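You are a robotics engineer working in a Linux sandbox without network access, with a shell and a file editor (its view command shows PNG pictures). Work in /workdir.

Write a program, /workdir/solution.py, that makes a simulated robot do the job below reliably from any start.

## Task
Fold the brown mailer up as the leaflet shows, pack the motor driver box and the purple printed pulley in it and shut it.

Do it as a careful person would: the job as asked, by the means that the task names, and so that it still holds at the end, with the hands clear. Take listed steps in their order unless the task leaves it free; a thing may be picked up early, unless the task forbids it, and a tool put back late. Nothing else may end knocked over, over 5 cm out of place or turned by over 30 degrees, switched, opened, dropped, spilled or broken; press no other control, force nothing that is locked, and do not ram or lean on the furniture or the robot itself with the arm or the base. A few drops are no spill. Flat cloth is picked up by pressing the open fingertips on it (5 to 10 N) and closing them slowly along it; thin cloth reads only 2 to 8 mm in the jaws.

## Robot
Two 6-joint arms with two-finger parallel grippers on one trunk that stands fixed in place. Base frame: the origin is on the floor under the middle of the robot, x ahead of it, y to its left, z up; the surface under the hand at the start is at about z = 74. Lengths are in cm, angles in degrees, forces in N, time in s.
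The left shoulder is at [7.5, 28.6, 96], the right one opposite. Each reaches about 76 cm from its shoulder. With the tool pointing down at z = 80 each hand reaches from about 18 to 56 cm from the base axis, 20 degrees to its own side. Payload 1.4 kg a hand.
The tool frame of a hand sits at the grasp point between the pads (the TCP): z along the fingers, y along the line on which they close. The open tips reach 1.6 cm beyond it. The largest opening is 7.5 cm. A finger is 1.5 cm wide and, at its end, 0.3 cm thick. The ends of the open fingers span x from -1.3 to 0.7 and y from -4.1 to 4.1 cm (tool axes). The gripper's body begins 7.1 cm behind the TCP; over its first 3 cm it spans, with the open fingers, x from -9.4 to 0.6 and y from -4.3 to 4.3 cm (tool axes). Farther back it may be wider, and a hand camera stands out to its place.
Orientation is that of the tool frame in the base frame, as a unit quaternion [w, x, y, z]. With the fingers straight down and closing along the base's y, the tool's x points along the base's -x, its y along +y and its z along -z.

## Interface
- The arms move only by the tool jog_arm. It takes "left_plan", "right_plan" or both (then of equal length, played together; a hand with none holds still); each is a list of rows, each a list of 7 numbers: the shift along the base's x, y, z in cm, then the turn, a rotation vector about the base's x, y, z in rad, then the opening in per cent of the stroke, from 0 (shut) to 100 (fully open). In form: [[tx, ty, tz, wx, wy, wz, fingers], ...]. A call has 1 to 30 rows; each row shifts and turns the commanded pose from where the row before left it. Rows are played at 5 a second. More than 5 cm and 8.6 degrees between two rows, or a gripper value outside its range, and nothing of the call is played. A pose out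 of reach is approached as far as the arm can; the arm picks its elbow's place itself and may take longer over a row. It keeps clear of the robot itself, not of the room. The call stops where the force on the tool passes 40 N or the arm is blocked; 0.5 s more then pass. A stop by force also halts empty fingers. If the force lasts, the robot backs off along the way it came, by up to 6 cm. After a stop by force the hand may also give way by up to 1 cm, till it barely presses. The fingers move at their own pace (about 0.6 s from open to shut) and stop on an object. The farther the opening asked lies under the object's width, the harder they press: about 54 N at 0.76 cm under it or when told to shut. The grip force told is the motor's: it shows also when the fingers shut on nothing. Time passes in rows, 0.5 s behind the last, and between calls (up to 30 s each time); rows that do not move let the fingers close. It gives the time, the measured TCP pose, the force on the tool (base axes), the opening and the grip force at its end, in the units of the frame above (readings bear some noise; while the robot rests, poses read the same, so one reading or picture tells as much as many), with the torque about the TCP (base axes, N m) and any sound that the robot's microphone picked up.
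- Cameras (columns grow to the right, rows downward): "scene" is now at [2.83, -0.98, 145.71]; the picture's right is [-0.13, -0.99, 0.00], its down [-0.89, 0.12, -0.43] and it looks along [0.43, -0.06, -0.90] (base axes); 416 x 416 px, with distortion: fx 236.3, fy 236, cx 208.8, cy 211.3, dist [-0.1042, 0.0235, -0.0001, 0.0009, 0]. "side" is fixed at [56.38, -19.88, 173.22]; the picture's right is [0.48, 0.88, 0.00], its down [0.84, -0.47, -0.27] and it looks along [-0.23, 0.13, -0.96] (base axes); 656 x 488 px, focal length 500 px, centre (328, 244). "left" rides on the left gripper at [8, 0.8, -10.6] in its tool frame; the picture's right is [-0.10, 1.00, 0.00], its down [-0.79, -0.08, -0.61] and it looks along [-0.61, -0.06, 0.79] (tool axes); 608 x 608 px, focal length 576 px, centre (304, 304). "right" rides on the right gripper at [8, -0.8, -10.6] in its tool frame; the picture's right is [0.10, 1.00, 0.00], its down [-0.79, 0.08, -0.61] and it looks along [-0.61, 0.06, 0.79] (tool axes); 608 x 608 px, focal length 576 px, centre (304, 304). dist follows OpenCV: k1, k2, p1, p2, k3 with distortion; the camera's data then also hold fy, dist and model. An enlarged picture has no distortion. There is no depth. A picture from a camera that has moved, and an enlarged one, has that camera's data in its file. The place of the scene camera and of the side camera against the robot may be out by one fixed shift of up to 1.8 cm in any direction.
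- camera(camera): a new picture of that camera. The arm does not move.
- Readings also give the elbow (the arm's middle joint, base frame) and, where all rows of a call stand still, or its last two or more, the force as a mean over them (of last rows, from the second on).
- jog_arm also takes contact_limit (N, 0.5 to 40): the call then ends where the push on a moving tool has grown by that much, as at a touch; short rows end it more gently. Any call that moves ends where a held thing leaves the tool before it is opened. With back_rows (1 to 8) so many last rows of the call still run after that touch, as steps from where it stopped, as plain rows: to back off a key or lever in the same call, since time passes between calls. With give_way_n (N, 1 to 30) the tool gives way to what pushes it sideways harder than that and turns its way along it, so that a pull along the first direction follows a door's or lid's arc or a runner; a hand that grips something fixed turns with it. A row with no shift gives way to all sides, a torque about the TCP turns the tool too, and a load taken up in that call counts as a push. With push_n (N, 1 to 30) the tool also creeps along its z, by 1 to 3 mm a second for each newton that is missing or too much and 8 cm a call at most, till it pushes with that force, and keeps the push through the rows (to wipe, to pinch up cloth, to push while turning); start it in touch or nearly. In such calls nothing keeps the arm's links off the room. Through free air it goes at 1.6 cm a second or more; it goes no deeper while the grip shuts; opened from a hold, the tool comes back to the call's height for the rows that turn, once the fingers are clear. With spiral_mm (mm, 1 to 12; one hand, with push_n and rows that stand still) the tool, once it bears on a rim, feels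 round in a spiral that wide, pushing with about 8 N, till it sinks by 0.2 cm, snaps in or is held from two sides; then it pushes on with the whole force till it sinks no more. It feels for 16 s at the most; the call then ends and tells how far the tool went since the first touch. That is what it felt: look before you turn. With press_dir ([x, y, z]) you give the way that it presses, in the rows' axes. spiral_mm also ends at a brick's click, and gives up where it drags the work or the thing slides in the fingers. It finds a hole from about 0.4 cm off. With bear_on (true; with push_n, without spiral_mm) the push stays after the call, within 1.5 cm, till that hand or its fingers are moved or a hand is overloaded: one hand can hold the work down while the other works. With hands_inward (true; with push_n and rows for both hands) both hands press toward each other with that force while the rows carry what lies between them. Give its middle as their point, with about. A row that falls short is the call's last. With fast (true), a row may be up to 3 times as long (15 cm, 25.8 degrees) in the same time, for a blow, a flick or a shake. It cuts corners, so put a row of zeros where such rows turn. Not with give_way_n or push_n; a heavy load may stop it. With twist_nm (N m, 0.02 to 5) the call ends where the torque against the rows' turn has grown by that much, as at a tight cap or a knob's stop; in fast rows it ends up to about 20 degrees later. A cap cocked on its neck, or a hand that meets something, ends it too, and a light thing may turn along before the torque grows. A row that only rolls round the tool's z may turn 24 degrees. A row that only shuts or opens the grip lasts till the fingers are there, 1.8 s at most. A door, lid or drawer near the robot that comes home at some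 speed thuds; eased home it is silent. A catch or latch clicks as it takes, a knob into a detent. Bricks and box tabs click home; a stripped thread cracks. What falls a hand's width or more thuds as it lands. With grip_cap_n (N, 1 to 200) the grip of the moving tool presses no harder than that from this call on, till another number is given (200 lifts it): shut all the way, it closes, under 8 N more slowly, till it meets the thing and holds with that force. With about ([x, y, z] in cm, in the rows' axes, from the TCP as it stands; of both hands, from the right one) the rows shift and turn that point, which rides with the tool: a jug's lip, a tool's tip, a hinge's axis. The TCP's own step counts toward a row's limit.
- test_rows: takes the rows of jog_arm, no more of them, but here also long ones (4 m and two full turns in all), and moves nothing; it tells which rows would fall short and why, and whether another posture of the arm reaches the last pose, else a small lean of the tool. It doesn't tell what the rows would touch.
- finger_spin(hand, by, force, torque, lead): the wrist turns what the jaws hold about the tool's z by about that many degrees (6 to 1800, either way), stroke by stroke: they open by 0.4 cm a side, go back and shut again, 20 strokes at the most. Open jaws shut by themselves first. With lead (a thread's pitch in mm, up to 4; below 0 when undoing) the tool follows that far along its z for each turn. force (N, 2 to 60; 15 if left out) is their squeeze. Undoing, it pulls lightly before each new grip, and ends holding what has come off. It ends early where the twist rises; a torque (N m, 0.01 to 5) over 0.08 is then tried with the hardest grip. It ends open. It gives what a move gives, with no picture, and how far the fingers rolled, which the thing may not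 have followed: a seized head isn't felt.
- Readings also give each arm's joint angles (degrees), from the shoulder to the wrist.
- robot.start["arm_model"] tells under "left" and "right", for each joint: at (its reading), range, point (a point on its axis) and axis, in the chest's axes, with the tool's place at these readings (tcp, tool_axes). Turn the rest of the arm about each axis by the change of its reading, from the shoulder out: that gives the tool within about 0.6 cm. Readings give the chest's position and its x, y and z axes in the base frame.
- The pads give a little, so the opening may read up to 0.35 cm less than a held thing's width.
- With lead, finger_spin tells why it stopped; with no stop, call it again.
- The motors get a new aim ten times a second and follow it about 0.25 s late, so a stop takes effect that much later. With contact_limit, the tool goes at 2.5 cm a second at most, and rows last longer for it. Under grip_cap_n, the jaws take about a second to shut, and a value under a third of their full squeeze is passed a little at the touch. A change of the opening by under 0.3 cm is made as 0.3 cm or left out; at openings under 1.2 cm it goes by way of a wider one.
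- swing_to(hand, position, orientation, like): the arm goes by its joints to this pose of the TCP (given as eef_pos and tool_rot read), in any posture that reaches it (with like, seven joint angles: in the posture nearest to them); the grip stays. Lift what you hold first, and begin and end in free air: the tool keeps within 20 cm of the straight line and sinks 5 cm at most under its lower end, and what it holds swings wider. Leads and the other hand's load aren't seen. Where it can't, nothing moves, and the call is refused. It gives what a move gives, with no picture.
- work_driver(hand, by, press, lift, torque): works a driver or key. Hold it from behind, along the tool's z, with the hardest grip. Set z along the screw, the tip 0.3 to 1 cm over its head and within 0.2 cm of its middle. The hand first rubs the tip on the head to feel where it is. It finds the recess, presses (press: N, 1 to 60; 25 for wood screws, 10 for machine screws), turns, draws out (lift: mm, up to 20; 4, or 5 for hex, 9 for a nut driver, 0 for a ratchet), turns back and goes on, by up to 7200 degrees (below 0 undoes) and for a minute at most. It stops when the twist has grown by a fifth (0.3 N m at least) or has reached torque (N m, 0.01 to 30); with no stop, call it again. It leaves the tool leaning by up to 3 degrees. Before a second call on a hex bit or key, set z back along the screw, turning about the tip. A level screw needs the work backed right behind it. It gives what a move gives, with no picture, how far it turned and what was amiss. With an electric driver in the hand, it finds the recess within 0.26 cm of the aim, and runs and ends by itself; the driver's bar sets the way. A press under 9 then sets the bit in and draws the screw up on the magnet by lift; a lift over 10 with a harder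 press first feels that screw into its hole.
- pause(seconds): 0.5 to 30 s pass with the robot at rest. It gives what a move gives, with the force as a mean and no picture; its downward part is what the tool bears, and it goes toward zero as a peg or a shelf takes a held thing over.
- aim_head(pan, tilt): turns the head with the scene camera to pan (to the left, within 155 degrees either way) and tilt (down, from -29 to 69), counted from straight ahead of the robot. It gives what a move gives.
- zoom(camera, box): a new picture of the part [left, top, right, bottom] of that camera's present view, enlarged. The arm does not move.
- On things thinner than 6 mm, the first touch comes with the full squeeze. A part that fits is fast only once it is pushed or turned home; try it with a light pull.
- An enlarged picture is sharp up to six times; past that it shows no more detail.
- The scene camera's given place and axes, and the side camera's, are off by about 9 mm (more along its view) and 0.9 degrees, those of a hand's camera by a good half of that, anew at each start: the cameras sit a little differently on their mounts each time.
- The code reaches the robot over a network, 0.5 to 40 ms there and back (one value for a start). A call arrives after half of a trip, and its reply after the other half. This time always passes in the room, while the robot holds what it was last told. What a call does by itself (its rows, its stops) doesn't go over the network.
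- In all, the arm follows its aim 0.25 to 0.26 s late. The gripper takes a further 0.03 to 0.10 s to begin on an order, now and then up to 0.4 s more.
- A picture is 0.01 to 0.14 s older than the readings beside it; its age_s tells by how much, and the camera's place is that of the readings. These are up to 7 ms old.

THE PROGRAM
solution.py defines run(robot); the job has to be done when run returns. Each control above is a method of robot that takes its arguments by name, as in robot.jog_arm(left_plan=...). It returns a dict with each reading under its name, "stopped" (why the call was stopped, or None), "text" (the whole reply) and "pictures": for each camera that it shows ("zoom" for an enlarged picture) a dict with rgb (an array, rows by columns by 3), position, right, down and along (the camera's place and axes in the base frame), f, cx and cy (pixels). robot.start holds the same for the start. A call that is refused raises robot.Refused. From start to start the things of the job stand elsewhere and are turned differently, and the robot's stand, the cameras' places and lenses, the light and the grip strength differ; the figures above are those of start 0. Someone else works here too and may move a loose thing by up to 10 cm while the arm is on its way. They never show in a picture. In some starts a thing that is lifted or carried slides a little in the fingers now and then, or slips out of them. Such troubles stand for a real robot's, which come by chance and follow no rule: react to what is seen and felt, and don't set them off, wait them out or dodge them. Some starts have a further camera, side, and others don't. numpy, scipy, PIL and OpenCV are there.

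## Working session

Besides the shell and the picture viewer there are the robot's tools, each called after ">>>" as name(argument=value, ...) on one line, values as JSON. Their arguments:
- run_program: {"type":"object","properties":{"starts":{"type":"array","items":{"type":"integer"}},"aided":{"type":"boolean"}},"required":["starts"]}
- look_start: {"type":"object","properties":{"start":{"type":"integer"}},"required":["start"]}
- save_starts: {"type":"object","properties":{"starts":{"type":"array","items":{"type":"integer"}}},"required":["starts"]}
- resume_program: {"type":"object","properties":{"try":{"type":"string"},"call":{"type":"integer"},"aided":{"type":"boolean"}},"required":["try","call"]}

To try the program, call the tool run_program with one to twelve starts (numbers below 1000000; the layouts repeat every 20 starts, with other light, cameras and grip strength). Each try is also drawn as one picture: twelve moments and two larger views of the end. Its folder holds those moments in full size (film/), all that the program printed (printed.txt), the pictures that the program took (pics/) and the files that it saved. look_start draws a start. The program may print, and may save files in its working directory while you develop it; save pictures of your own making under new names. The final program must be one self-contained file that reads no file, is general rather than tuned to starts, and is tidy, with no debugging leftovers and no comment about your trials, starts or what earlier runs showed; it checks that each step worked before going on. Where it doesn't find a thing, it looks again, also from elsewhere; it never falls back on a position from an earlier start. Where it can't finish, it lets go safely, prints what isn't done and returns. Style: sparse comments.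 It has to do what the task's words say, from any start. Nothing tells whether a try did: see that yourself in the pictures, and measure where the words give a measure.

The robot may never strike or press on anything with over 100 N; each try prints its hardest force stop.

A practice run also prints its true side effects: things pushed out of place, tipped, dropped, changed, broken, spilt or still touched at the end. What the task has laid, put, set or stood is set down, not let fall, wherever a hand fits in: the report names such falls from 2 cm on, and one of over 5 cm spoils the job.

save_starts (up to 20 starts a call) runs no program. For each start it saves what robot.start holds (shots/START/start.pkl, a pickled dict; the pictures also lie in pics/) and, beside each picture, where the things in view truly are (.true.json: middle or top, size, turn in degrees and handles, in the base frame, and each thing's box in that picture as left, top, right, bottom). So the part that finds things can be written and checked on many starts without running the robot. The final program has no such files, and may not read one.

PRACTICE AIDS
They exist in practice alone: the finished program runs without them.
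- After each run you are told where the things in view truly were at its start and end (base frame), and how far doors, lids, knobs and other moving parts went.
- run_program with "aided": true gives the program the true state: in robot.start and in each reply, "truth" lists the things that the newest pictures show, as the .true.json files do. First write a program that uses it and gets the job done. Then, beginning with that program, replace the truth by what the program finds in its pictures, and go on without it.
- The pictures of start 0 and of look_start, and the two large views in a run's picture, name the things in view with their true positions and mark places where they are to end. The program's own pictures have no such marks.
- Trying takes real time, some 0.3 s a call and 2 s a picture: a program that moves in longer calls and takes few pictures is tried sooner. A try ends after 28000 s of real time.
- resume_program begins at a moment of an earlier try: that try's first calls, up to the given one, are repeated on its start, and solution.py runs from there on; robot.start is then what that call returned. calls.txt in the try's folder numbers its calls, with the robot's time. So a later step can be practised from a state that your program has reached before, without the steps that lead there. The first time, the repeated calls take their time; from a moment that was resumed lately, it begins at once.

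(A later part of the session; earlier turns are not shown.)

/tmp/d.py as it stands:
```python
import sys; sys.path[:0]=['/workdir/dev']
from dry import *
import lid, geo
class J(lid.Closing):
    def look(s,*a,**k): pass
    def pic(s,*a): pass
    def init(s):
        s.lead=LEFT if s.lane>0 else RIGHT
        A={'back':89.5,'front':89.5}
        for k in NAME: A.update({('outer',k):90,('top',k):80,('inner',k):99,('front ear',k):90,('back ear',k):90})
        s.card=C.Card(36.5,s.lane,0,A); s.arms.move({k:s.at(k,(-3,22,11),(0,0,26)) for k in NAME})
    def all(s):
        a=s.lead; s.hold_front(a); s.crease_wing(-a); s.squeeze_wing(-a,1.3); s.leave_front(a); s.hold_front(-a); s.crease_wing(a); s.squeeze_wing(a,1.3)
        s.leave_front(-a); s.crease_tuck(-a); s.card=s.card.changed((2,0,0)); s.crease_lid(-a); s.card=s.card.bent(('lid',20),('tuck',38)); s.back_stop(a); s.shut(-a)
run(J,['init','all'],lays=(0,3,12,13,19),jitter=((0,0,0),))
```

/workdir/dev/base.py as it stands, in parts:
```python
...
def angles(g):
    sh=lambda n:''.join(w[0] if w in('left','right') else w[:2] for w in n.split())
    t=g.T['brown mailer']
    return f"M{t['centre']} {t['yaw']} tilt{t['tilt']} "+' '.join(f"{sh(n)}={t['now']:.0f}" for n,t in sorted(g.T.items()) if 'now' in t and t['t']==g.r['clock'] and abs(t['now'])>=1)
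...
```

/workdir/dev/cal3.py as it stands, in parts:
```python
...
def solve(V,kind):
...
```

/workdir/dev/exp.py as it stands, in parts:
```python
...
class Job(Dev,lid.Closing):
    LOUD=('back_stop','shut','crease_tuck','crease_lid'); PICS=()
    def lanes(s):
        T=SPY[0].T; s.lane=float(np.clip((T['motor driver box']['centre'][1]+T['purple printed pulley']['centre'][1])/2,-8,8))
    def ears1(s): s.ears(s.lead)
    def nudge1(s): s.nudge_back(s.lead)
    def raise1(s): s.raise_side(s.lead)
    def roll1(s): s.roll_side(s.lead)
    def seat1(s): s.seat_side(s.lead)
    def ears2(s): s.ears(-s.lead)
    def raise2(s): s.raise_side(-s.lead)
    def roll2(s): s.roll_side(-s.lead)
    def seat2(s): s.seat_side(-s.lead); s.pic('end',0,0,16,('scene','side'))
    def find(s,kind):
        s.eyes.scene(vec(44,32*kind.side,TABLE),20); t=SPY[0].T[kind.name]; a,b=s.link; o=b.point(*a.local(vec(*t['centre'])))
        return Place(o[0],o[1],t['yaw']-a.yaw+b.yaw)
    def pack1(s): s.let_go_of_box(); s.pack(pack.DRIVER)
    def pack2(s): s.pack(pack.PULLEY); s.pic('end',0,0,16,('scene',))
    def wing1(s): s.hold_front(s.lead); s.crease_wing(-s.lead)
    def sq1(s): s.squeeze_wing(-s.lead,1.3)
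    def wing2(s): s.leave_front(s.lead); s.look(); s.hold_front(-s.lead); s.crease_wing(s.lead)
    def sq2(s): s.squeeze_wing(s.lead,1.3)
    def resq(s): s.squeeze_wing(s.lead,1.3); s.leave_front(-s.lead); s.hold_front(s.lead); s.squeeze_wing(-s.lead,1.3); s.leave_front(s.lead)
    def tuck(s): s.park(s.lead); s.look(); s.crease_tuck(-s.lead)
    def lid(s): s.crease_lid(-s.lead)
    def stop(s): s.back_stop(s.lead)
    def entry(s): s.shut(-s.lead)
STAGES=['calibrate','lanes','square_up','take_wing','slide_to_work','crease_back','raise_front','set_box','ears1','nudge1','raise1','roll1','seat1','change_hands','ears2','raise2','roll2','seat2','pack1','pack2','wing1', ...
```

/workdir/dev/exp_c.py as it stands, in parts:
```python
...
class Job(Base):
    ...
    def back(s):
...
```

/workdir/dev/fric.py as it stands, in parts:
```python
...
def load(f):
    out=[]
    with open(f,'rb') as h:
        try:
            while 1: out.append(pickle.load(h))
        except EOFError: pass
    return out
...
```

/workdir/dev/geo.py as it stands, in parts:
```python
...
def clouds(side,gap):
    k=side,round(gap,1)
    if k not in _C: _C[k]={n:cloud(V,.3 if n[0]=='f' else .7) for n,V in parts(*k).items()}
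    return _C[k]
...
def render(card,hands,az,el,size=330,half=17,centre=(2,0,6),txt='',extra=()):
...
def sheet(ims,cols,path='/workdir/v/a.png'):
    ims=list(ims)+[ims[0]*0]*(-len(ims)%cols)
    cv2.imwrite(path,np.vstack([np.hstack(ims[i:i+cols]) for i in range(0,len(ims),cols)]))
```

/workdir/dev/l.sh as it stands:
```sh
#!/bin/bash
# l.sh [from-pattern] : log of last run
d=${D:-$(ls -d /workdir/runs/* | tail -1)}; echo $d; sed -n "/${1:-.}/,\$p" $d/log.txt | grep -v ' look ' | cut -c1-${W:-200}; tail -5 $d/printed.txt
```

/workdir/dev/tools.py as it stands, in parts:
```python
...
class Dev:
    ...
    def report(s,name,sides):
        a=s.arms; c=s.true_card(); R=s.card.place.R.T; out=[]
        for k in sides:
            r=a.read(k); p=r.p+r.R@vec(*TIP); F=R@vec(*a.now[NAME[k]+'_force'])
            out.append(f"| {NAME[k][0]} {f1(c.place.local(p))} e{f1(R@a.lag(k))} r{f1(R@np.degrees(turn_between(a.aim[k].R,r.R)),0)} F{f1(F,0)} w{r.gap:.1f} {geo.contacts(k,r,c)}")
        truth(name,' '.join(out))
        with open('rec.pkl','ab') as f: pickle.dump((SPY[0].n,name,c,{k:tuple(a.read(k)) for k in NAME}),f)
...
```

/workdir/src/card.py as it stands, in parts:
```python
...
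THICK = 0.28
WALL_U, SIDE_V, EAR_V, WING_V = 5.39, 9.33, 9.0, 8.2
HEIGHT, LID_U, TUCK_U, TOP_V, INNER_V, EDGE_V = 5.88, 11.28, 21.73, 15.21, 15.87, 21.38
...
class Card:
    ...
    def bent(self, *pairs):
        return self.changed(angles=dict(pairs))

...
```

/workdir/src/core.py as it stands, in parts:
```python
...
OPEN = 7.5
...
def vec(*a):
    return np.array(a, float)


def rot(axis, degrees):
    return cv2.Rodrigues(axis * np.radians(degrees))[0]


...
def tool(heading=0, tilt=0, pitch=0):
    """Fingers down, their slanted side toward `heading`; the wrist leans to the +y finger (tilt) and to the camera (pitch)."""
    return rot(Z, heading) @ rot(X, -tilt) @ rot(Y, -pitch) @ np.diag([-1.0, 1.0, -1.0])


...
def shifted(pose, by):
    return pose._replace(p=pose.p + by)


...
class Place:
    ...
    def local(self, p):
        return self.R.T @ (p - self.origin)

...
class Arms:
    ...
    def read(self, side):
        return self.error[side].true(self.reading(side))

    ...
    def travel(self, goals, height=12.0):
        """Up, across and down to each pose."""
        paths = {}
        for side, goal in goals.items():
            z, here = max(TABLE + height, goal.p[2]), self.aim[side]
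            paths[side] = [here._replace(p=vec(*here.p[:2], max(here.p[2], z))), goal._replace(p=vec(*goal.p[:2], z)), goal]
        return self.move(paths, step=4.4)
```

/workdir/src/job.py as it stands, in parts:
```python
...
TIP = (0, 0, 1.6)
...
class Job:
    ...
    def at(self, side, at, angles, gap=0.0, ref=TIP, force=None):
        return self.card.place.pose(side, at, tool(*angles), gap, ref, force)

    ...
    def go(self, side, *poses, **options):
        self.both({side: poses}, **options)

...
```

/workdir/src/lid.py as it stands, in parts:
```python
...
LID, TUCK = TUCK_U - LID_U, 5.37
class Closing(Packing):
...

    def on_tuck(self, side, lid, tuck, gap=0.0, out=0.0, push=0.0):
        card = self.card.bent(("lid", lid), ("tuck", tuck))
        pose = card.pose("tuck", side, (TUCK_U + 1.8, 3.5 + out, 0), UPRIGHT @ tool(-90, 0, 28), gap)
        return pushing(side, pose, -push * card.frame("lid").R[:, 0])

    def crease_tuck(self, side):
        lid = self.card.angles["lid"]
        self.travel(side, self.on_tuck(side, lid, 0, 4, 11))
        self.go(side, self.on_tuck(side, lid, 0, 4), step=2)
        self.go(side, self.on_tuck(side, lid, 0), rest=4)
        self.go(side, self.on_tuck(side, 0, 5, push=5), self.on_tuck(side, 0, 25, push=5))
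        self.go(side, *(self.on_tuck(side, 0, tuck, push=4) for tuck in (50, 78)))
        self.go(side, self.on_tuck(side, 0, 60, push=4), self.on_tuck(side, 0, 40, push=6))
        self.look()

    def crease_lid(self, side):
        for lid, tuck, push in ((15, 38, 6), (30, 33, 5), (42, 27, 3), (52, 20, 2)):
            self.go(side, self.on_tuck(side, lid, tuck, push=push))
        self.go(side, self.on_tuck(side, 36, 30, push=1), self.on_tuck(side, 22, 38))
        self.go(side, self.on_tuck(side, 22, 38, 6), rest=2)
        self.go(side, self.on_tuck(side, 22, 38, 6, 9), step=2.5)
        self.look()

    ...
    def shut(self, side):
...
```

>>> resume_program(try="066_start10", call=363, aided=true)

```text
start 10: the program ran to its end; ended at 545 s after 31 calls; force stops 0; side effects: post box lid is still touched; post box flap is still touched; post box back is still touched; picture: runs/067_start10/film.png
truly, at the start (base frame, cm): brown mailer middle [23.6, -8.5, 74.1], turned -93.0 degrees; motor driver box middle [36.0, 23.1, 74.9], turned -75.0 degrees; brown mailer inside top [24.0, -8.5, 74.3], turned -93.0 degrees; purple printed pulley middle [39.0, -37.5, 74.8], turned -175.0 degrees; brown mailer left outer wall middle [24.1, 3.8, 74.1], turned to -0.0 degrees (shut 90.0, open 0.0); brown mailer left wall top middle [24.3, 7.1, 74.1], turned to 0.0 degrees (shut 90.0, open 0.0); brown mailer left back ear middle [32.3, 2.5, 74.1], turned to 0.0 degrees (shut 90.0, open 0.0); brown mailer right back ear middle [31.3, -20.2, 74.1], turned to 0.0 degrees (shut 90.0, open 0.0); brown mailer left inner wall middle [24.4, 10.3, 74.1], turned to 0.0 degrees (shut 90.0, open 0.0); brown mailer right lid wing middle [39.7,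 -19.6, 74.1], turned to 0.0 degrees (shut 90.0, open 0.0); brown mailer right inner wall middle [22.7, -27.2, 74.1], turned to 0.0 degrees (shut 90.0, open 0.0); brown mailer right wall top middle [22.9, -24.0, 74.1], turned to 0.0 degrees (shut 90.0, open 0.0); brown mailer left front ear middle [15.9, 3.3, 74.1], turned to -0.0 degrees (shut 90.0, open 0.0); brown mailer right outer wall middle [23.0, -20.7, 74.1], turned to -0.0 degrees (shut 90.0, open 0.0); brown mailer left lid wing middle [40.6, 1.1, 74.1], turned to 0.0 degrees (shut 90.0, open 0.0); brown mailer back wall middle [31.9, -8.8, 74.1], turned to -0.0 degrees (shut 90.0, open 0.0)
truly, at the end (base frame, cm): brown mailer middle [41.3, -8.6, 74.1], turned -100.0 degrees; motor driver box middle [40.8, -4.5, 75.2], turned -10.0 degrees; brown mailer inside top [41.7, -8.7, 74.3], turned -100.0 degrees; purple printed pulley middle [39.9, -11.9, 75.1], turned -177.0 degrees; brown mailer back wall middle [46.5, -9.6, 77.1], turned to 91.3 degrees (shut 90.0, open 0.0); brown mailer lid middle [41.4, -8.6, 81.2], turned to 76.0 degrees (shut 90.0, open 0.0); brown mailer tuck flap middle [34.1, -7.3, 81.3], turned to 36.8 degrees (shut 90.0, open 0.0); brown mailer front wall middle [36.0, -7.6, 77.1], turned to 89.7 degrees (shut 90.0, open 0.0); brown mailer left lid wing middle [42.4, -0.5, 79.1], turned to 91.0 degrees (shut 90.0, open 0.0); brown mailer left wall top middle [42.9, 0.3, 80.1], turned to 80.0 degrees (shut 90.0, open 0.0); brown mailer right back ear middle [42.6, -18.0, 76.9], turned to 89.5 degrees (shut 90.0, open 0.0); brown mailer left inner wall middle [42.8, -0.1, 77.3], turned to 99.2 degrees (shut 90.0, open 0.0); brown mailer left back ear middle [45.8, -0.3, 76.9],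 turned to 89.5 degrees (shut 90.0, open 0.0); brown mailer left outer wall middle [43.0, 0.6, 77.1], turned to 89.6 degrees (shut 90.0, open 0.0); brown mailer right lid wing middle [39.4, -16.6, 79.1], turned to 90.1 degrees (shut 90.0, open 0.0); brown mailer right inner wall middle [39.7, -17.1, 77.3], turned to 98.9 degrees (shut 90.0, open 0.0)
truly, parts that move: brown mailer left outer wall turns from 90 (shut) to 0 (open) degrees: -0 at the start, -0 to 89.6 on the way, 89.6 at the end; brown mailer left wall top turns from 90 (shut) to 0 (open) degrees: 0 at the start, 0 to 80 on the way, 80 at the end; brown mailer left back ear turns from 90 (shut) to 0 (open) degrees: 0 at the start, 0 to 89.5 on the way, 89.5 at the end; brown mailer right back ear turns from 90 (shut) to 0 (open) degrees: 0 at the start, 0 to 89.5 on the way, 89.5 at the end; brown mailer left inner wall turns from 90 (shut) to 0 (open) degrees: 0 at the start, 0 to 99.2 on the way, 99.2 at the end; brown mailer right lid wing turns from 90 (shut) to 0 (open) degrees: 0 at the start, 0 to 165.8 on the way, 90.1 at the end; brown mailer right inner wall turns from 90 (shut) to 0 (open) degrees: 0 at the start, 0 to 98.9 on the way, 98.9 at the end; brown mailer right wall top turns from 90 (shut) to 0 (open) degrees: 0 at the start, 0 to 80.3 on the way, 80.3 at the end
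```

```bash
cd /workdir; W=190 dev/l.sh
```

```text
/workdir/runs/067_start10
resumed after tuck 363
364 crease68: M39.8,-7.4,-1 back=91 front=90 Lbe=90 Lfe=90 Linner=99 Lwing=91 Louter=90 Ltop=80 lid=5 Rbe=90? Rfe=90? Rinner=99 Rwing=90 Router=90? Rtop=80 tuck=50 | l 1.7,3.8,17.7 e1.6,-1.4
365 crease68: M39.7,-7.4,-1 lid=15 | l -0.5,3.9,17.0 e1.1,-1.0,3.3 r-5,-5,1 F1,0,2 w0.2 f+/tuck*@1 f-/tuck0.2@2
366 crease68: lid=24 tuck=48 | l -2.4,3.8,16.1 e0.7,-0.6,2.6 r-3,-4,1 F0,2,6 w0.2 f+/tuck*@1 f-/tuck0.1@1
367 crease68: M39.7,-7.5,-1 lid=33 tuck=43 | l -3.8,3.8,15.2 e0.5,-0.4,2.6 r-2,-4,1 F-1,-0,8 w0.2 f+/tuck*@1 f-/tuck0.1@1
368 crease69: M40.5,-7.9,-3 lid=18 | l -0.8,4.0,17.2 e0.2,-0.1,0.6 r-1,-1,0 F-0,-1,0 w0.2 f+/tuck*@1 f-/tuck*@1
369 crease70: M40.5,-8.0,-3 lid=14 tuck=34 | l -0.9,4.2,16.8 e0.1,0.1,0.3 r0,-1,0 F0,1,0 w6.0 
370 crease71: | l -1.2,13.5,16.6 e-0.0,0.3,0.1 r0,0,0 F2,-4,-2 w6.0 
372 =lid: M40.5,-8.0,-3 back=91 front=90 Lbe=90 Lfe=90 Linner=99 Lwing=91 Louter=90 Ltop=80 lid=14 Rbe=90? Rfe=90? Rinner=99? Rwing=90 Router=90? Rtop=80 tuck=34 
CK lid call 372 clock 523 real 21
374 back_s79: | r 7.4,-0.6,3.1 e-0.0,-0.1,0.1 r0,-0,0 F4,0,1 w0.0 body/lid*@9 body/Rwing0.2@11
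375 back_s80: M39.9,-7.9,-5 | r 6.8,-0.4,2.8 e0.0,-0.1,-0.2 r0,-0,0 F3,-1,-1 w0.0 body/lid*@10 body/Rwing*@11
377 =stop: M39.9,-7.9,-5 back=91 front=90 Lbe=90 Lfe=90? Linner=99 Lwing=91 Louter=90? Ltop=80 lid=14 Rbe=90 Rfe=90? Rinner=99 Rwing=90 Router=90 Rtop=80 tuck=34? 
CK stop call 377 clock 531 real 7
379 shut93: M39.9,-8.5,-6 | l 2.9,1.2,19.1 e0.1,0.0,0.3 r0,-1,-0 F5,-5,3 w5.3 f-/tuck*@0
380 shut96: lid=37 tuck=42 | l -0.9,1.2,15.1 e0.5,-0.2,0.9 r-1,-1,-0 F3,-3,4 w5.3 f-/tuck*@0
382 shut96: M40.0,-8.5,-6 lid=51 tuck=45 | l -2.4,1.3,12.2 e-0.4,-0.4,1.1 r-1,-0,-1 F-1,-0,2 w5.3 f-/tuck*@0
384 shut96: M40.9,-8.7,-8 lid=60 | l -3.1,1.4,10.3 e-1.1,-0.3,0.8 r-1,2,-1 F-6,4,2 w5.3 f-/tuck*@0
386 shut96: M41.1,-8.6,-9 lid=67 | l -3.3,1.5,8.8 e-1.6,-0.2,0.7 r-0,3,-1 F-5,2,1 w5.3 f+/lid*@0 f-/tuck*@0
388 shut96: M41.2,-8.6,-10 lid=70 | l -3.3,1.5,8.2 e-1.5,-0.1,0.8 r-0,2,-1 F-2,-1,3 w5.6 f+/lid*@0 f-/tuck*@0
390 shut96: M41.3,-8.6,-10 lid=72 tuck=42 | l -3.4,1.5,7.9 e-1.3,-0.1,1.0 r-0,2,-1 F-1,-0,2 w5.6 f+/lid*@0 f-/tuck*@0
392 shut96: lid=76 tuck=37 | l -3.3,1.4,7.4 e-0.7,-0.2,1.1 r-1,1,-1 F-2,1,2 w5.9 f+/lid*@0 f-/tuck*@0
394 =entry: M41.3,-8.6,-10 back=91 front=90 Lbe=90 Lfe=90 Linner=99 Lwing=91 Louter=90 Ltop=80 lid=76 Rbe=90 Rfe=90? Rinner=99? Rwing=90 Router=90? Rtop=80? tuck=37 
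CK entry call 394 clock 545 real 28
```

```bash
cd /workdir
python3 - <<'E'
s=open('src/lid.py').read()
i=s.index('    def crease_lid')
s=s[:i]+'''    def leave_tuck(self, side):
        self.go(side, self.on_tuck(side, 3, 40))
        self.go(side, self.on_tuck(side, 3, 40, 6), rest=2)
        self.go(side, self.on_tuck(side, 3, 40, 6, 9), step=2.5)
        self.look()

    def on_corner(self, side, lid, tuck, radius, gap, tilt):
        """The near fingertip on the tuck flap, the far one over the lid."""
        frame = self.card.bent(("lid", lid), ("tuck", tuck)).frame("tuck")
        u, _, z = self.card.place.local(frame.p + frame.R @ vec(TUCK_U + radius, 0, -THICK / 2))
        return self.at(side, (u, 0, z), (-90, tilt, 26), gap, (0.3, -gap / 2, 1.6))

    def follow(self, side, poses, gain=0.8):
        """Goes from pose to pose, aiming beyond each by as much as the load has held the hand back."""
        for pose in poses:
            beyond = np.clip(gain * (self.arms.aim[side].p - self.arms.read(side).p), -3, 3)
            self.go(side, shifted(pose, beyond), step=0.8)

    def crease_lid(self, side):
        lid, tuck = self.card.angles["lid"], self.card.angles["tuck"]
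        start = self.on_corner(side, lid, tuck, 2, OPEN, -12)
        self.travel(side, shifted(start, 1.5 * Z), 19)
        self.go(side, start)
        self.follow(side, [self.on_corner(side, lid, 48, 2, OPEN, -12) for lid in (12, 24, 35, 45, 54)])
        self.go(side, *(self.on_corner(side, lid, 40, 2, OPEN, -12) for lid in (45, 30, 12)))
        self.look()

    def back_stop(self, side):
        def pose(u, v, z):
            return self.at(side, (WALL_U + u, v, z), (-90, 8, 48), 2.0, (0, -1, 1.6))

        self.travel(side, pose(3.5, 14, 5), 12)
        self.go(side, pose(3, -1.5, 4), pose(2, -1.5, 3), step=2.5)
        self.go(side, pose(0.9, -1.5, 3), step=0.7, rest=1)
        self.look()

    def fold_tuck(self, side):
        lid, tuck = self.card.angles["lid"], self.card.angles["tuck"]
        start = self.on_corner(side, lid, tuck, 4.4, OPEN, -12)
        self.travel(side, shifted(start, 1.5 * Z), 18)
        self.go(side, start)
        self.follow(side, [self.on_corner(side, lid, angle, 4.3, OPEN, tilt) for angle, tilt in ((tuck + 10, -8), (62, -4), (75, 0), (88, 3), (100, 5), (110, 5))])
        self.look()
'''
s=s.replace("self.go(side, self.on_tuck(side, 0, 60, push=4), self.on_tuck(side, 0, 40, push=6))\n        self.look()","self.go(side, self.on_tuck(side, 0, 60, push=2))")
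open('src/lid.py','w').write(s)
s=open('dev/exp.py').read()
s=s.replace("def lid(s): s.crease_lid(-s.lead)","def lid(s): s.leave_tuck(-s.lead); s.crease_lid(-s.lead)").replace("s.shut(-s.lead)","s.fold_tuck(-s.lead)").replace("LOUD=('back_stop','shut',","LOUD=('back_stop','follow','leave_tuck',")
open('dev/exp.py','w').write(s)
s=open('/tmp/d.py').read()
s=s.replace("s.crease_lid(-a); s.card=s.card.bent(('lid',20),('tuck',38)); s.back_stop(a); s.shut(-a)","s.leave_tuck(-a); s.card=s.card.bent(('tuck',38)); s.crease_lid(-a); s.card=s.card.bent(('lid',27),('tuck',38)); s.back_stop(a); s.fold_tuck(-a)")
open('/tmp/d.py','w').write(s)
E
python3 /tmp/d.py
```

```text
time 104
squeeze_wing45<all13 joint (4, 0, -1, (-12, 39, 93, 69, 30, -114)) stand 8.5 0
```

>>> resume_program(try="066_start10", call=363, aided=true)

```text
start 10: the program ran to its end; ended at 545 s after 25 calls; force stops 0; side effects: post box lid is still touched; picture: runs/068_start10/film.png
truly, at the start (base frame, cm): brown mailer middle [23.6, -8.5, 74.1], turned -93.0 degrees; motor driver box middle [36.0, 23.1, 74.9], turned -75.0 degrees; brown mailer inside top [24.0, -8.5, 74.3], turned -93.0 degrees; purple printed pulley middle [39.0, -37.5, 74.8], turned -175.0 degrees; brown mailer left outer wall middle [24.1, 3.8, 74.1], turned to -0.0 degrees (shut 90.0, open 0.0); brown mailer left wall top middle [24.3, 7.1, 74.1], turned to 0.0 degrees (shut 90.0, open 0.0); brown mailer left back ear middle [32.3, 2.5, 74.1], turned to 0.0 degrees (shut 90.0, open 0.0); brown mailer right back ear middle [31.3, -20.2, 74.1], turned to 0.0 degrees (shut 90.0, open 0.0); brown mailer left inner wall middle [24.4, 10.3, 74.1], turned to 0.0 degrees (shut 90.0, open 0.0);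 brown mailer right lid wing middle [39.7, -19.6, 74.1], turned to 0.0 degrees (shut 90.0, open 0.0); brown mailer right inner wall middle [22.7, -27.2, 74.1], turned to 0.0 degrees (shut 90.0, open 0.0); brown mailer right wall top middle [22.9, -24.0, 74.1], turned to 0.0 degrees (shut 90.0, open 0.0); brown mailer left front ear middle [15.9, 3.3, 74.1], turned to -0.0 degrees (shut 90.0, open 0.0); brown mailer right outer wall middle [23.0, -20.7, 74.1], turned to -0.0 degrees (shut 90.0, open 0.0); brown mailer left lid wing middle [40.6, 1.1, 74.1], turned to 0.0 degrees (shut 90.0, open 0.0); brown mailer back wall middle [31.9, -8.8, 74.1], turned to -0.0 degrees (shut 90.0, open 0.0)
truly, at the end (base frame, cm): brown mailer middle [39.5, -7.9, 74.1], turned -98.0 degrees; motor driver box middle [38.8, -4.0, 75.2], turned -8.0 degrees; brown mailer inside top [39.9, -8.0, 74.3], turned -98.0 degrees; purple printed pulley middle [38.1, -11.3, 75.1], turned -176.0 degrees; brown mailer tuck flap middle [43.3, -8.4, 92.7], turned to 34.3 degrees (shut 90.0, open 0.0); brown mailer back wall middle [44.8, -8.6, 77.1], turned to 90.9 degrees (shut 90.0, open 0.0); brown mailer lid middle [44.8, -8.6, 85.3], turned to -0.8 degrees (shut 90.0, open 0.0); brown mailer left lid wing middle [43.7, -0.2, 85.3], turned to 91.1 degrees (shut 90.0, open 0.0); brown mailer right back ear middle [41.3, -17.2, 76.9], turned to 89.5 degrees (shut 90.0, open 0.0); brown mailer left inner wall middle [40.7, 0.7, 77.3], turned to 99.2 degrees (shut 90.0, open 0.0); brown mailer left wall top middle [40.7, 1.0, 80.1], turned to 80.0 degrees (shut 90.0, open 0.0); brown mailer right lid wing middle [41.5, -16.4, 85.3], turned to 90.1 degrees (shut 90.0, open 0.0); brown mailer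 left outer wall middle [40.8, 1.4, 77.1], turned to 89.6 degrees (shut 90.0, open 0.0); brown mailer right inner wall middle [38.3, -16.5, 77.3], turned to 98.9 degrees (shut 90.0, open 0.0); brown mailer right wall top middle [38.3, -16.8, 80.1], turned to 80.3 degrees (shut 90.0, open 0.0); brown mailer right outer wall middle [38.3, -17.2, 77.1], turned to 89.6 degrees (shut 90.0, open 0.0)
truly, parts that move: brown mailer left outer wall turns from 90 (shut) to 0 (open) degrees: -0 at the start, -0 to 89.6 on the way, 89.6 at the end; brown mailer left wall top turns from 90 (shut) to 0 (open) degrees: 0 at the start, 0 to 80 on the way, 80 at the end; brown mailer left back ear turns from 90 (shut) to 0 (open) degrees: 0 at the start, 0 to 0 on the way, 0 at the end; brown mailer right back ear turns from 90 (shut) to 0 (open) degrees: 0 at the start, 0 to 89.5 on the way, 89.5 at the end; brown mailer left inner wall turns from 90 (shut) to 0 (open) degrees: 0 at the start, 0 to 99.2 on the way, 99.2 at the end; brown mailer right lid wing turns from 90 (shut) to 0 (open) degrees: 0 at the start, 0 to 90.2 on the way, 90.1 at the end; brown mailer right inner wall turns from 90 (shut) to 0 (open) degrees: 0 at the start, 0 to 98.9 on the way, 98.9 at the end; brown mailer right wall top turns from 90 (shut) to 0 (open) degrees: 0 at the start, 0 to 80.3 on the way, 80.3 at the end
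```

```bash
cd /workdir; W=190 dev/l.sh
```

```text
/workdir/runs/068_start10
resumed after tuck 363
364 leave_66: M40.3,-7.9,-3 back=90 front=90 Lbe=90? Lfe=90? Linner=99? Lwing=91 Louter=90 Ltop=80 Rbe=90 Rfe=90? Rinner=99 Rwing=90 Router=90 Rtop=80 tuck=43 | l 2.9,4.0,18.2 e0.1,-0.1,0.5 
365 leave_67: tuck=34 | l 2.9,4.0,18.0 e0.1,-0.1,0.2 r-0,-0,0 F1,0,1 w6.0 
366 leave_68: | l 2.6,13.1,17.6 e-0.1,-0.0,-0.2 r1,0,-0 F-2,2,-1 w6.0 
369 crease87: M41.3,-8.2,-6 tuck=30 | l 6.7,0.4,18.8 e0.2,0.0,-0.3 r0,0,-0 F-5,5,-2 w7.5 
370 follow81: | l 3.9,0.2,18.3 e0.0,0.1,-0.2 r0,0,-1 F8,-5,2 w7.5 
371 follow81: | l 1.8,0.1,17.1 e0.1,0.1,-0.2 r1,0,-0 F6,-6,2 w7.5 f+/tuck0.3@0
372 follow81: lid=3 | l 0.6,-0.1,16.3 e0.7,-0.1,0.3 r-0,-1,-0 F3,-3,2 w7.5 f+/tuck*@0
373 follow81: M41.2,-8.2,-6 lid=9 | l -0.4,-0.4,15.4 e1.4,-0.4,1.3 r-2,-4,-0 F-1,2,-0 w7.5 f+/lid*@0 f+/tuck*@0
374 follow81: M40.4,-8.1,-6 lid=5 | l 0.4,-0.5,14.9 e2.9,-0.7,3.2 r-3,-7,1 F5,-3,7 w7.5 f+/lid*@0 f+/tuck*@1
375 crease89: M40.1,-8.0,-6 lid=2 | l 5.2,0.0,18.8 e-0.2,-0.1,0.4 r0,-1,-0 F-7,6,-3 w7.5 
377 =lid: M40.1,-8.0,-6 back=91 front=90 Lbe=90? Lfe=90? Linner=99 Lwing=91 Louter=90 Ltop=80 lid=2 Rbe=90 Rfe=90? Rinner=99 Rwing=90 Router=90? Rtop=80 tuck=30 
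CK lid call 377 clock 530 real 27
379 back_s97: | r 8.3,1.7,2.9 e-0.1,0.2,-0.0 r-0,0,0 F6,0,-2 w2.0 body/lid*@10
380 back_s98: M39.6,-7.9,-7 | r 7.9,1.7,2.8 e0.1,0.1,-0.1 r0,-0,0 F2,0,-0 w2.0 f-/back0.3@5 f-/lid0.1@7 body/lid*@10
382 =stop: M39.6,-7.9,-7 back=91 front=90? Lbe=90? Lfe=90? Linner=99 Lwing=91 Louter=90 Ltop=80 Rbe=90 Rfe=90? Rinner=99 Rwing=90 Router=90 Rtop=80 tuck=30 
CK stop call 382 clock 539 real 8
385 follow81: M39.5,-7.9,-8 lid=-1 tuck=34 | l 5.9,-0.1,20.5 e0.0,0.0,0.3 r0,-1,-0 F-11,7,-5 w7.5 f-/tuck*@1
386 follow81: | l 4.8,-0.1,18.5 e0.0,0.1,-0.0 r0,-0,-1 F4,-3,3 w7.5 
387 follow81: | l 4.6,-0.3,18.1 e0.1,-0.0,0.4 r-0,-2,-1 F-6,4,-2 w7.5 
   !! 388 ['left OOR: row 1 (row 1: the arm would meet the other arm; short by 0.4 cm and 1.
388 follow81: | l 4.4,-0.2,17.5 e0.0,0.0,0.0 r0,0,0 F5,-3,0 w7.5 
~^^^^^^^^^^^^^^^^^^^^^^^^^^
  File "/workdir/dev/tools.py", line 33, in both
    try: super().both(goals,*a,**k)
         ~~~~~~~~~~~~^^^^^^^^^^^^^^
  File "/workdir/src/job.py", line 27, in both
    raise Failed("an arm was stopped: " + (self.arms.now["stopped"] or "out of reach"))
core.Failed: an arm was stopped: out of reach

388 error: 
```

```bash
cd /workdir; python3 - <<'E'
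import sys,pickle; sys.path[:0]=['/workdir/src','/workdir/dev']
from geo import *
from scipy.spatial import cKDTree
for d,want in (('runs/068_start10',(387,388)),('runs/067_start10',(379,380,382,386,392))):
  recs=[]
  with open(d+'/rec.pkl','rb') as f:
    try:
        while 1: recs.append(pickle.load(f))
    except EOFError: pass
  for n,name,card,h in recs:
    if n in want:
        C={k:{m:c@Pose(*p).R.T+Pose(*p).p for m,c in clouds(k,p[2]).items()} for k,p in h.items()}
        print(n,sorted((round(cKDTree(a).query(b)[0].min(),1),m,k) for m,a in C[1].items() for k,b in C[-1].items())[:3])
E
```

```text
387 [(np.float64(0.5), 'f+', 'body'), (np.float64(2.5), 'f+', 'motor'), (np.float64(3.0), 'f+', 'f-')]
388 [(np.float64(0.1), 'f+', 'body'), (np.float64(2.1), 'f+', 'motor'), (np.float64(2.4), 'f+', 'f-')]
379 [(np.float64(1.9), 'f+', 'body'), (np.float64(4.1), 'f-', 'body'), (np.float64(4.4), 'f+', 'motor')]
380 [(np.float64(1.8), 'f+', 'body'), (np.float64(4.2), 'f+', 'f-'), (np.float64(5.0), 'f+', 'motor')]
382 [(np.float64(2.2), 'f+', 'body'), (np.float64(4.4), 'body', 'body'), (np.float64(4.8), 'f+', 'f-')]
386 [(np.float64(0.7), 'f+', 'body'), (np.float64(1.1), 'body', 'body'), (np.float64(2.9), 'f+', 'motor')]
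392 [(np.float64(0.2), 'f+', 'body'), (np.float64(0.8), 'body', 'body'), (np.float64(2.3), 'f+', 'motor')]
```

```bash
cd /workdir; python3 - <<'E'
s=open('src/lid.py').read()
i=s.index('    def leave_tuck')
s=s[:i]+'''    def follow(self, side, poses, gain=0.8):
        """Goes from pose to pose, aiming beyond each by as much as the load has held the hand back."""
        for pose in poses:
            beyond = np.clip(gain * (self.arms.aim[side].p - self.arms.read(side).p), -3, 3)
            self.go(side, shifted(pose, beyond), step=0.8)

    def crease_lid(self, side):
        self.go(side, self.on_tuck(side, 0, 42, push=5))
        self.look()
        for lid, tuck, push in ((15, 40, 6), (30, 35, 5), (42, 30, 3.5), (50, 25, 2.5)):
            self.go(side, self.on_tuck(side, lid, tuck, push=push, pull=2))
        self.go(side, self.on_tuck(side, 36, 35, push=1), self.on_tuck(side, 25, 38))
        self.go(side, self.on_tuck(side, 25, 38, 6), rest=2)
        self.go(side, self.on_tuck(side, 25, 38, 6, 9), step=2.5)
        self.look()

    def back_stop(self, side):
        """The flat of a finger behind the back wall keeps the box from sliding away."""
        def pose(u, v, z):
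            return self.card.place.pose(side, (WALL_U + u, v, z), tool(-90, 0, 52) @ rot(X, -16), 2.0, (0, -1.3, 1.6))

        self.travel(side, pose(3, 14, 5), 12)
        self.go(side, pose(2.5, -1, 4), pose(1.5, -1, 2.5), step=2.5)
        self.go(side, pose(0, -1, 2.5), step=0.7, rest=1)
        self.look()

    def on_corner(self, side, lid, tuck, radius, gap, tilt):
        """The near fingertip on the tuck flap, the far one over the lid."""
        frame = self.card.bent(("lid", lid), ("tuck", tuck)).frame("tuck")
        u, _, z = self.card.place.local(frame.p + frame.R @ vec(TUCK_U + radius, 0, -THICK / 2))
        return self.at(side, (u, 0, z), (-90, tilt, 35), gap, (0.6, -gap / 2, 1.6))

    def fold_tuck(self, side):
        lid, tuck = self.card.angles["lid"], self.card.angles["tuck"]
        start = self.on_corner(side, lid, tuck, 4.4, OPEN, -12)
        self.travel(side, shifted(start, 2.5 * Z), 18)
        self.go(side, start)
        lid = max(lid, 28)
        self.follow(side, [self.on_corner(side, lid, angle, 4.3, OPEN, tilt) for angle, tilt in ((tuck + 10, -8), (62, -4), (75, 0), (88, 3), (100, 5), (110, 5))])
        self.look()
'''
s=s.replace("out=0.0, push=0.0):","out=0.0, push=0.0, pull=0.0):").replace('-push * card.frame("lid").R[:, 0])','card.frame("lid").R @ vec(-push, 0, pull))')
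open('src/lid.py','w').write(s)
s=open('dev/exp.py').read()
s=s.replace("s.leave_tuck(-s.lead); ","").replace("'leave_tuck'","'crease_lid'")
open('dev/exp.py','w').write(s)
s=open('/tmp/d.py').read()
s=s.replace("s.leave_tuck(-a); s.card=s.card.bent(('tuck',38)); ","")
open('/tmp/d.py','w').write(s)
s=open('dev/dry.py').read()
s+='''
def apart(least=2.5,every=1):
    import geo; from scipy.spatial import cKDTree
    W={}
    for site,P,card in TRACE[::every]:
        if np.linalg.norm(P[1].p-P[-1].p)>30: continue
        C={k:np.vstack(list(geo.clouds(k,round(p.gap)).values()))[::3]@p.R.T+p.p for k,p in P.items()}
        W[site]=min(W.get(site,99),cKDTree(C[1]).query(C[-1])[0].min())
    print('apart',{k:round(float(d),1) for k,d in W.items() if d<least})
'''
open('dev/dry.py','w').write(s)
E
echo "apart(4)
p=[t for t in TRACE if t[0].startswith('back_stop')][-1]; print([geo.contacts(k,q,p[2]) for k,q in p[1].items()])" >> /tmp/d.py; python3 /tmp/d.py
```

```text
time 100
squeeze_wing45<all13 joint (4, 0, -1, (-12, 39, 93, 69, 30, -114)) stand 8.5 0
crease_lid75<all14 joint (12, 19, -1, (65, 29, 157, -76, 125, -72)) stand 0.3 0
apart {'crease_wing33<all13': 3.3, 'fold_tuck101<all14': 3.0, 'follow69<fold_tuck103': 0.1}
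['f+/lid0.3@7 f-/back*@1 f-/lid*@6 body/lid*@10 body/tuck*@11 body/Lwing*@12 motor/lid*@12 motor/tuck*@15 motor/Lwing*@15 cam/T+0.2 rod/Lwing*@15', '']
```

```bash
cd /workdir; sed -i 's/tool(-90, 0, 52) @ rot(X, -16)/tool(-90, 0, 49) @ rot(X, 16)/; s/pose(1.5, -1, 2.5)/pose(1.5, -1, 3)/; s/pose(0, -1, 2.5)/pose(0, -1, 3)/' src/lid.py; python3 /tmp/d.py
```

```text
time 100
squeeze_wing45<all13 joint (4, 0, -1, (-12, 39, 93, 69, 30, -114)) stand 8.5 0
crease_lid75<all14 joint (12, 19, -1, (65, 29, 157, -76, 125, -72)) stand 0.3 0
back_stop86<all14 joint (-10, 0, -1, (-2, 62, 46, 98, 45, -111)) stand 19.3 0
back_stop87<all14 joint (5, 0, -1, (0, 65, 56, 83, 43, -107)) stand 25.7 0
apart {'crease_wing33<all13': 3.3, 'fold_tuck101<all14': 2.2, 'follow69<fold_tuck103': 0.0}
['f-/back*@2 f-/lid*@4', '']
```

```bash
cd /workdir; cat >> /tmp/d.py <<'E'
from scipy.spatial import cKDTree
ts=[t for t in TRACE if t[0].startswith('follow')][-14:]
for site,P,card in ts[::3]:
    C={k:{m:c@p.R.T+p.p for m,c in geo.clouds(k,p.gap).items()} for k,p in P.items()}
    print(sorted((round(float(cKDTree(a).query(b)[0].min()),1),m,k) for m,a in C[1].items() for k,b in C[-1].items())[:3])
geo.sheet([geo.render(ts[-1][2].bent(('lid',28),('tuck',110)),ts[-1][1],az,el,330,16,(3,0,10)) for az,el in ((0,10),(90,5),(0,89))],3)
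E
python3 /tmp/d.py | tail -5
```

```text
[(0.0, 'body', 'f+'), (0.2, 'f-', 'f+'), (2.8, 'motor', 'f+')]
[(0.6, 'f+', 'body'), (2.1, 'f+', 'f-'), (4.5, 'f+', 'motor')]
[(0.0, 'f+', 'body'), (0.2, 'f+', 'f-'), (2.7, 'f+', 'motor')]
[(0.6, 'body', 'f+'), (2.1, 'f-', 'f+'), (4.5, 'motor', 'f+')]
[(0.0, 'body', 'f+'), (0.2, 'f-', 'f+'), (2.8, 'motor', 'f+')]
```

View /workdir/v/a.png

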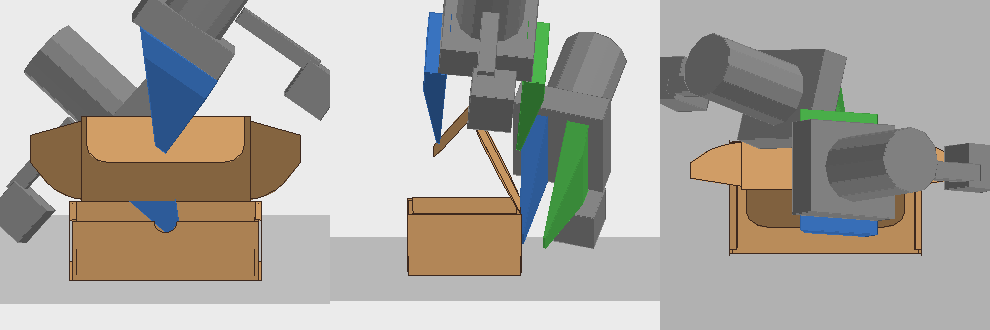

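```bash
cd /workdir; sed -i 's/4.4, OPEN, -12/4.4, 5.8, -12/; s/4.3, OPEN, tilt/4.3, 5.8, tilt/; s/self.travel(side, pose(3, 14, 5), 12)/self.travel(side, pose(1.5, 12, 4), 7)/; s/pose(2.5, -1, 4), pose(1.5, -1, 3)/pose(1.5, -1, 3)/' src/lid.py; head -n -7 /tmp/d.py > /tmp/d2.py; mv /tmp/d2.py /tmp/d.py; python3 /tmp/d.py
```

```text
time 99
squeeze_wing45<all13 joint (4, 0, -1, (-12, 39, 93, 69, 30, -114)) stand 8.5 0
crease_lid75<all14 joint (12, 19, -1, (65, 29, 157, -76, 125, -72)) stand 0.3 0
back_stop86<all14 joint (6, 0, -1, (0, 59, 63, 82, 44, -108)) stand 19.2 0
apart {'crease_wing33<all13': 3.3, 'fold_tuck101<all14': 2.9, 'follow69<fold_tuck103': 0.1}
```

>>> resume_program(try="066_start10", call=363, aided=true)

```text
start 10: the program ran to its end; ended at 543 s after 26 calls; force stops 0; side effects: post box back is still touched; post box flap is still touched; picture: runs/069_start10/film.png
truly, at the start (base frame, cm): brown mailer middle [23.6, -8.5, 74.1], turned -93.0 degrees; motor driver box middle [36.0, 23.1, 74.9], turned -75.0 degrees; brown mailer inside top [24.0, -8.5, 74.3], turned -93.0 degrees; purple printed pulley middle [39.0, -37.5, 74.8], turned -175.0 degrees; brown mailer left outer wall middle [24.1, 3.8, 74.1], turned to -0.0 degrees (shut 90.0, open 0.0); brown mailer left wall top middle [24.3, 7.1, 74.1], turned to 0.0 degrees (shut 90.0, open 0.0); brown mailer left back ear middle [32.3, 2.5, 74.1], turned to 0.0 degrees (shut 90.0, open 0.0); brown mailer right back ear middle [31.3, -20.2, 74.1], turned to 0.0 degrees (shut 90.0, open 0.0); brown mailer left inner wall middle [24.4, 10.3, 74.1], turned to 0.0 degrees (shut 90.0, open 0.0); brown mailer right lid wing middle [39.7, -19.6, 74.1],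 turned to 0.0 degrees (shut 90.0, open 0.0); brown mailer right inner wall middle [22.7, -27.2, 74.1], turned to 0.0 degrees (shut 90.0, open 0.0); brown mailer right wall top middle [22.9, -24.0, 74.1], turned to 0.0 degrees (shut 90.0, open 0.0); brown mailer left front ear middle [15.9, 3.3, 74.1], turned to -0.0 degrees (shut 90.0, open 0.0); brown mailer right outer wall middle [23.0, -20.7, 74.1], turned to -0.0 degrees (shut 90.0, open 0.0); brown mailer left lid wing middle [40.6, 1.1, 74.1], turned to 0.0 degrees (shut 90.0, open 0.0); brown mailer back wall middle [31.9, -8.8, 74.1], turned to -0.0 degrees (shut 90.0, open 0.0)
truly, at the end (base frame, cm): brown mailer middle [40.9, -8.0, 74.1], turned -90.0 degrees; motor driver box middle [39.7, -4.1, 75.2], turned -1.0 degrees; purple printed pulley middle [39.9, -11.5, 75.1], turned -168.0 degrees; brown mailer back wall middle [46.2, -8.0, 77.1], turned to 91.3 degrees (shut 90.0, open 0.0); brown mailer tuck flap middle [36.8, -8.0, 87.2], turned to 65.4 degrees (shut 90.0, open 0.0); brown mailer lid middle [42.7, -8.0, 84.0], turned to 39.9 degrees (shut 90.0, open 0.0); brown mailer left lid wing middle [41.1, 0.2, 82.6], turned to 91.1 degrees (shut 90.0, open 0.0); brown mailer right back ear middle [43.8, -17.0, 76.9], turned to 89.5 degrees (shut 90.0, open 0.0); brown mailer right lid wing middle [41.0, -16.2, 82.6], turned to 90.2 degrees (shut 90.0, open 0.0); brown mailer left inner wall middle [41.0, 0.6, 77.3], turned to 99.2 degrees (shut 90.0, open 0.0); brown mailer right inner wall middle [40.8, -16.6, 77.3], turned to 98.9 degrees (shut 90.0, open 0.0); brown mailer left wall top middle [41.0, 1.0, 80.1], turned to 80.0 degrees (shut 90.0, open 0.0); brown mailer left outer wall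 middle [41.0, 1.4, 77.1], turned to 89.6 degrees (shut 90.0, open 0.0); brown mailer right wall top middle [40.8, -17.0, 80.1], turned to 80.3 degrees (shut 90.0, open 0.0); brown mailer right outer wall middle [40.8, -17.3, 77.1], turned to 89.6 degrees (shut 90.0, open 0.0); brown mailer front wall middle [35.5, -8.0, 77.1], turned to 89.7 degrees (shut 90.0, open 0.0)
truly, parts that move: brown mailer left outer wall turns from 90 (shut) to 0 (open) degrees: -0 at the start, -0 to 89.6 on the way, 89.6 at the end; brown mailer left wall top turns from 90 (shut) to 0 (open) degrees: 0 at the start, 0 to 80 on the way, 80 at the end; brown mailer left back ear turns from 90 (shut) to 0 (open) degrees: 0 at the start, 0 to 0 on the way, 0 at the end; brown mailer right back ear turns from 90 (shut) to 0 (open) degrees: 0 at the start, 0 to 89.5 on the way, 89.5 at the end; brown mailer left inner wall turns from 90 (shut) to 0 (open) degrees: 0 at the start, 0 to 99.2 on the way, 99.2 at the end; brown mailer right lid wing turns from 90 (shut) to 0 (open) degrees: 0 at the start, 0 to 90.2 on the way, 90.2 at the end; brown mailer right inner wall turns from 90 (shut) to 0 (open) degrees: 0 at the start, 0 to 98.9 on the way, 98.9 at the end; brown mailer right wall top turns from 90 (shut) to 0 (open) degrees: 0 at the start, 0 to 80.3 on the way, 80.3 at the end
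```

```bash
cd /workdir; W=190 dev/l.sh
```

```text
/workdir/runs/069_start10
resumed after tuck 363
364 crease72: M39.8,-7.4,-1 z0.4 t4 back=90 front=90 Lbe=90? Lfe=90? Linner=99? Lwing=91 Louter=90 Ltop=80 Rbe=90 Rfe=90? Rinner=99 Rwing=90 Router=90 Rtop=80 tuck=48 | l 4.2,3.7,18.0 e1.6,-
366 crease75: M39.7,-7.6,-1 lid=5 tuck=53 | l 1.6,3.7,17.6 e2.0,-1.5,4.6 r-6,-7,1 F2,1,6 w0.2 f+/tuck*@1
367 crease75: lid=16 | l -1.0,3.7,16.8 e1.2,-1.2,4.0 r-6,-5,1 F-1,4,7 w0.2 f+/tuck*@1 f-/tuck0.3@1
368 crease75: M39.7,-7.7,0 lid=27 tuck=47 | l -2.9,3.8,15.8 e0.6,-0.8,3.4 r-5,-4,1 F-0,-0,6 w0.2 f+/tuck*@1 f-/tuck0.2@1
369 crease75: lid=33 tuck=45 | l -3.9,3.9,15.0 e0.6,-0.6,3.2 r-4,-4,1 F-1,0,8 w0.2 f+/tuck*@1 f-/tuck0.1@1
370 crease76: M40.4,-8.0,-1 lid=19 | l -1.1,4.0,16.9 e0.2,-0.1,0.6 r-1,-2,0 F1,-1,0 w0.2 f+/tuck*@1 f-/tuck*@1
371 crease77: lid=14 tuck=34 | l -1.3,4.1,16.5 e0.1,0.0,0.2 r-0,-1,-0 F-1,-1,-1 w6.0 f+/tuck0.2@2
372 crease78: M40.4,-7.9,-1 | l -1.3,13.1,16.1 e0.1,0.1,-0.2 r1,0,0 F1,-4,-1 w6.0 
374 =lid: M40.4,-7.9,-1 back=91 front=90 Lbe=90? Lfe=90? Linner=99 Lwing=91 Louter=90 Ltop=80 lid=14 Rbe=90? Rfe=90 Rinner=99 Rwing=90 Router=90? Rtop=80 tuck=34 
CK lid call 374 clock 524 real 26
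376 back_s87: | r 8.3,1.2,2.8 e0.2,-0.0,0.0 r-0,-0,0 F1,-1,-0 w2.0 
377 back_s88: | r 6.6,1.1,2.3 e0.0,-0.2,-0.4 r-1,-0,0 F4,1,-0 w2.0 f-/back*@2 f-/lid*@3 body/lid*@9
379 =stop: M40.4,-7.9,-1 back=91 front=90 Lbe=90? Lfe=90? Linner=99 Lwing=91 Louter=90 Ltop=80 lid=14 Rbe=90 Rfe=90? Rinner=99 Rwing=90 Router=90 Rtop=80 tuck=34? 
CK stop call 379 clock 532 real 6
382 follow69: lid=26 tuck=39 | l -0.5,-0.9,17.6 e0.6,-0.3,0.7 r-0,-2,-0 F2,-2,2 w5.7 f-/tuck*@0
383 follow69: lid=30 tuck=43 | l -1.2,-0.8,16.5 e0.5,-0.5,1.3 r-1,-3,-0 F1,-1,3 w5.7 f-/tuck*@0
384 follow69: lid=34 tuck=52 | l -1.5,-0.7,14.9 e0.0,-0.6,1.3 r-2,-1,-1 F-2,1,2 w5.8 f-/tuck*@0
385 follow69: M40.5,-8.0,-1 tuck=60 | l -1.6,-0.6,13.9 e-0.6,-0.7,1.4 r-2,0,-1 F-6,3,2 w5.8 f-/tuck*@0
386 follow69: M40.6,-8.0,-1 lid=36 tuck=67 | l -1.5,-0.7,13.0 e-1.4,-0.8,1.4 r-2,2,-1 F-6,2,3 w5.8 f-/tuck*@0
387 follow69: M40.9,-8.0,0 lid=40 | l -1.0,-0.6,12.6 e-1.7,-0.8,1.6 r-2,3,-1 F-10,5,2 w5.8 f-/tuck*@0
389 =entry: M40.9,-8.0,0 back=91 front=90? Lbe=90? Lfe=90? Linner=99 Lwing=91 Louter=90 Ltop=80 lid=40 Rbe=90 Rfe=90? Rinner=99 Rwing=90 Router=90 Rtop=80 tuck=65 
CK entry call 389 clock 544 real 19
```

```bash
cd /workdir
python3 - <<'E'
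s=open('src/lid.py').read()
i=s.index('    def on_corner')
s=s[:i]+'''    def on_corner(self, side, lid, tuck, radius, gap, tilt, moments=(0, 0)):
        """The near fingertip on the tuck flap and the far one over the lid, bending their creases with these moments."""
        along_lid, along_tuck = (vec(-sin(angle), cos(angle)) for angle in (lid, lid + tuck))
        from_tuck = radius * along_tuck + THICK / 2 * vec(along_tuck[1], -along_tuck[0])
        from_lid = LID * along_lid + from_tuck
        force = np.linalg.solve([(-z, u) for u, z in (from_lid, from_tuck)], moments)
        u, z = from_lid + (WALL_U, HEIGHT + THICK / 2)
        return self.at(side, (u, 0, z), (-90, tilt, 35), gap, (0.6, -gap / 2, 1.6), (force[0], 0, force[1]))

    def fold_tuck(self, side):
        lid, tuck = self.card.angles["lid"], self.card.angles["tuck"]
        start = self.on_corner(side, lid, tuck, 4.5, 6, -10)
        self.travel(side, shifted(start, 2.5 * Z), 18)
        self.go(side, start)
        for lid, tuck, moment in ((26, 40, 3), (33, 50, 7), (37, 62, 11), (40, 75, 14), (42, 88, 14), (43, 100, 13)):
            self.go(side, self.on_corner(side, lid, tuck, 4.5, 6, -10, (min(14, 3 * moment), moment)), step=0.8)
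        for lid, tuck, gap in ((44, 106, 5.5), (45, 112, 5.1)):
            self.go(side, self.on_corner(side, lid, tuck, 4.4, gap, 34 - lid, (13, 13)), step=0.8)
        self.look()
'''
open('src/lid.py','w').write(s)
s=open('dev/exp.py').read()
s=s.replace("'follow'","'fold_tuck','enter','press_home'")
open('dev/exp.py','w').write(s)
s=open('dev/tools.py').read()
s=s.replace("r=a.read(k); p=r.p+r.R@vec(*TIP);","r=a.read(k); p=r.p+r.R@(vec(0.6,-k*r.gap/2,1.6) if name[:4] in('fold','ente') else vec(*TIP));")
s=s.replace("            out.append(f\"| {NAME[k][0]}","            if name[:4] in('fold','ente'): T=c.frame('tuck'); out.append('r%.1f,%.1f'%tuple((T.R.T@(p-T.p)-(TUCK_U,0,0))[::2]))\n            out.append(f\"| {NAME[k][0]}")
open('dev/tools.py','w').write(s)
E
python3 /tmp/d.py
```

```text
time 102
squeeze_wing45<all13 joint (4, 0, -1, (-12, 39, 93, 69, 30, -114)) stand 8.5 0
crease_lid75<all14 joint (12, 19, -1, (65, 29, 157, -76, 125, -72)) stand 0.3 0
back_stop86<all14 joint (6, 0, -1, (0, 59, 63, 82, 44, -108)) stand 19.2 0
apart {'crease_wing33<all13': 3.3, 'fold_tuck104<all14': 2.9, 'fold_tuck106<all14': 2.3, 'fold_tuck108<all14': 2.5}
```

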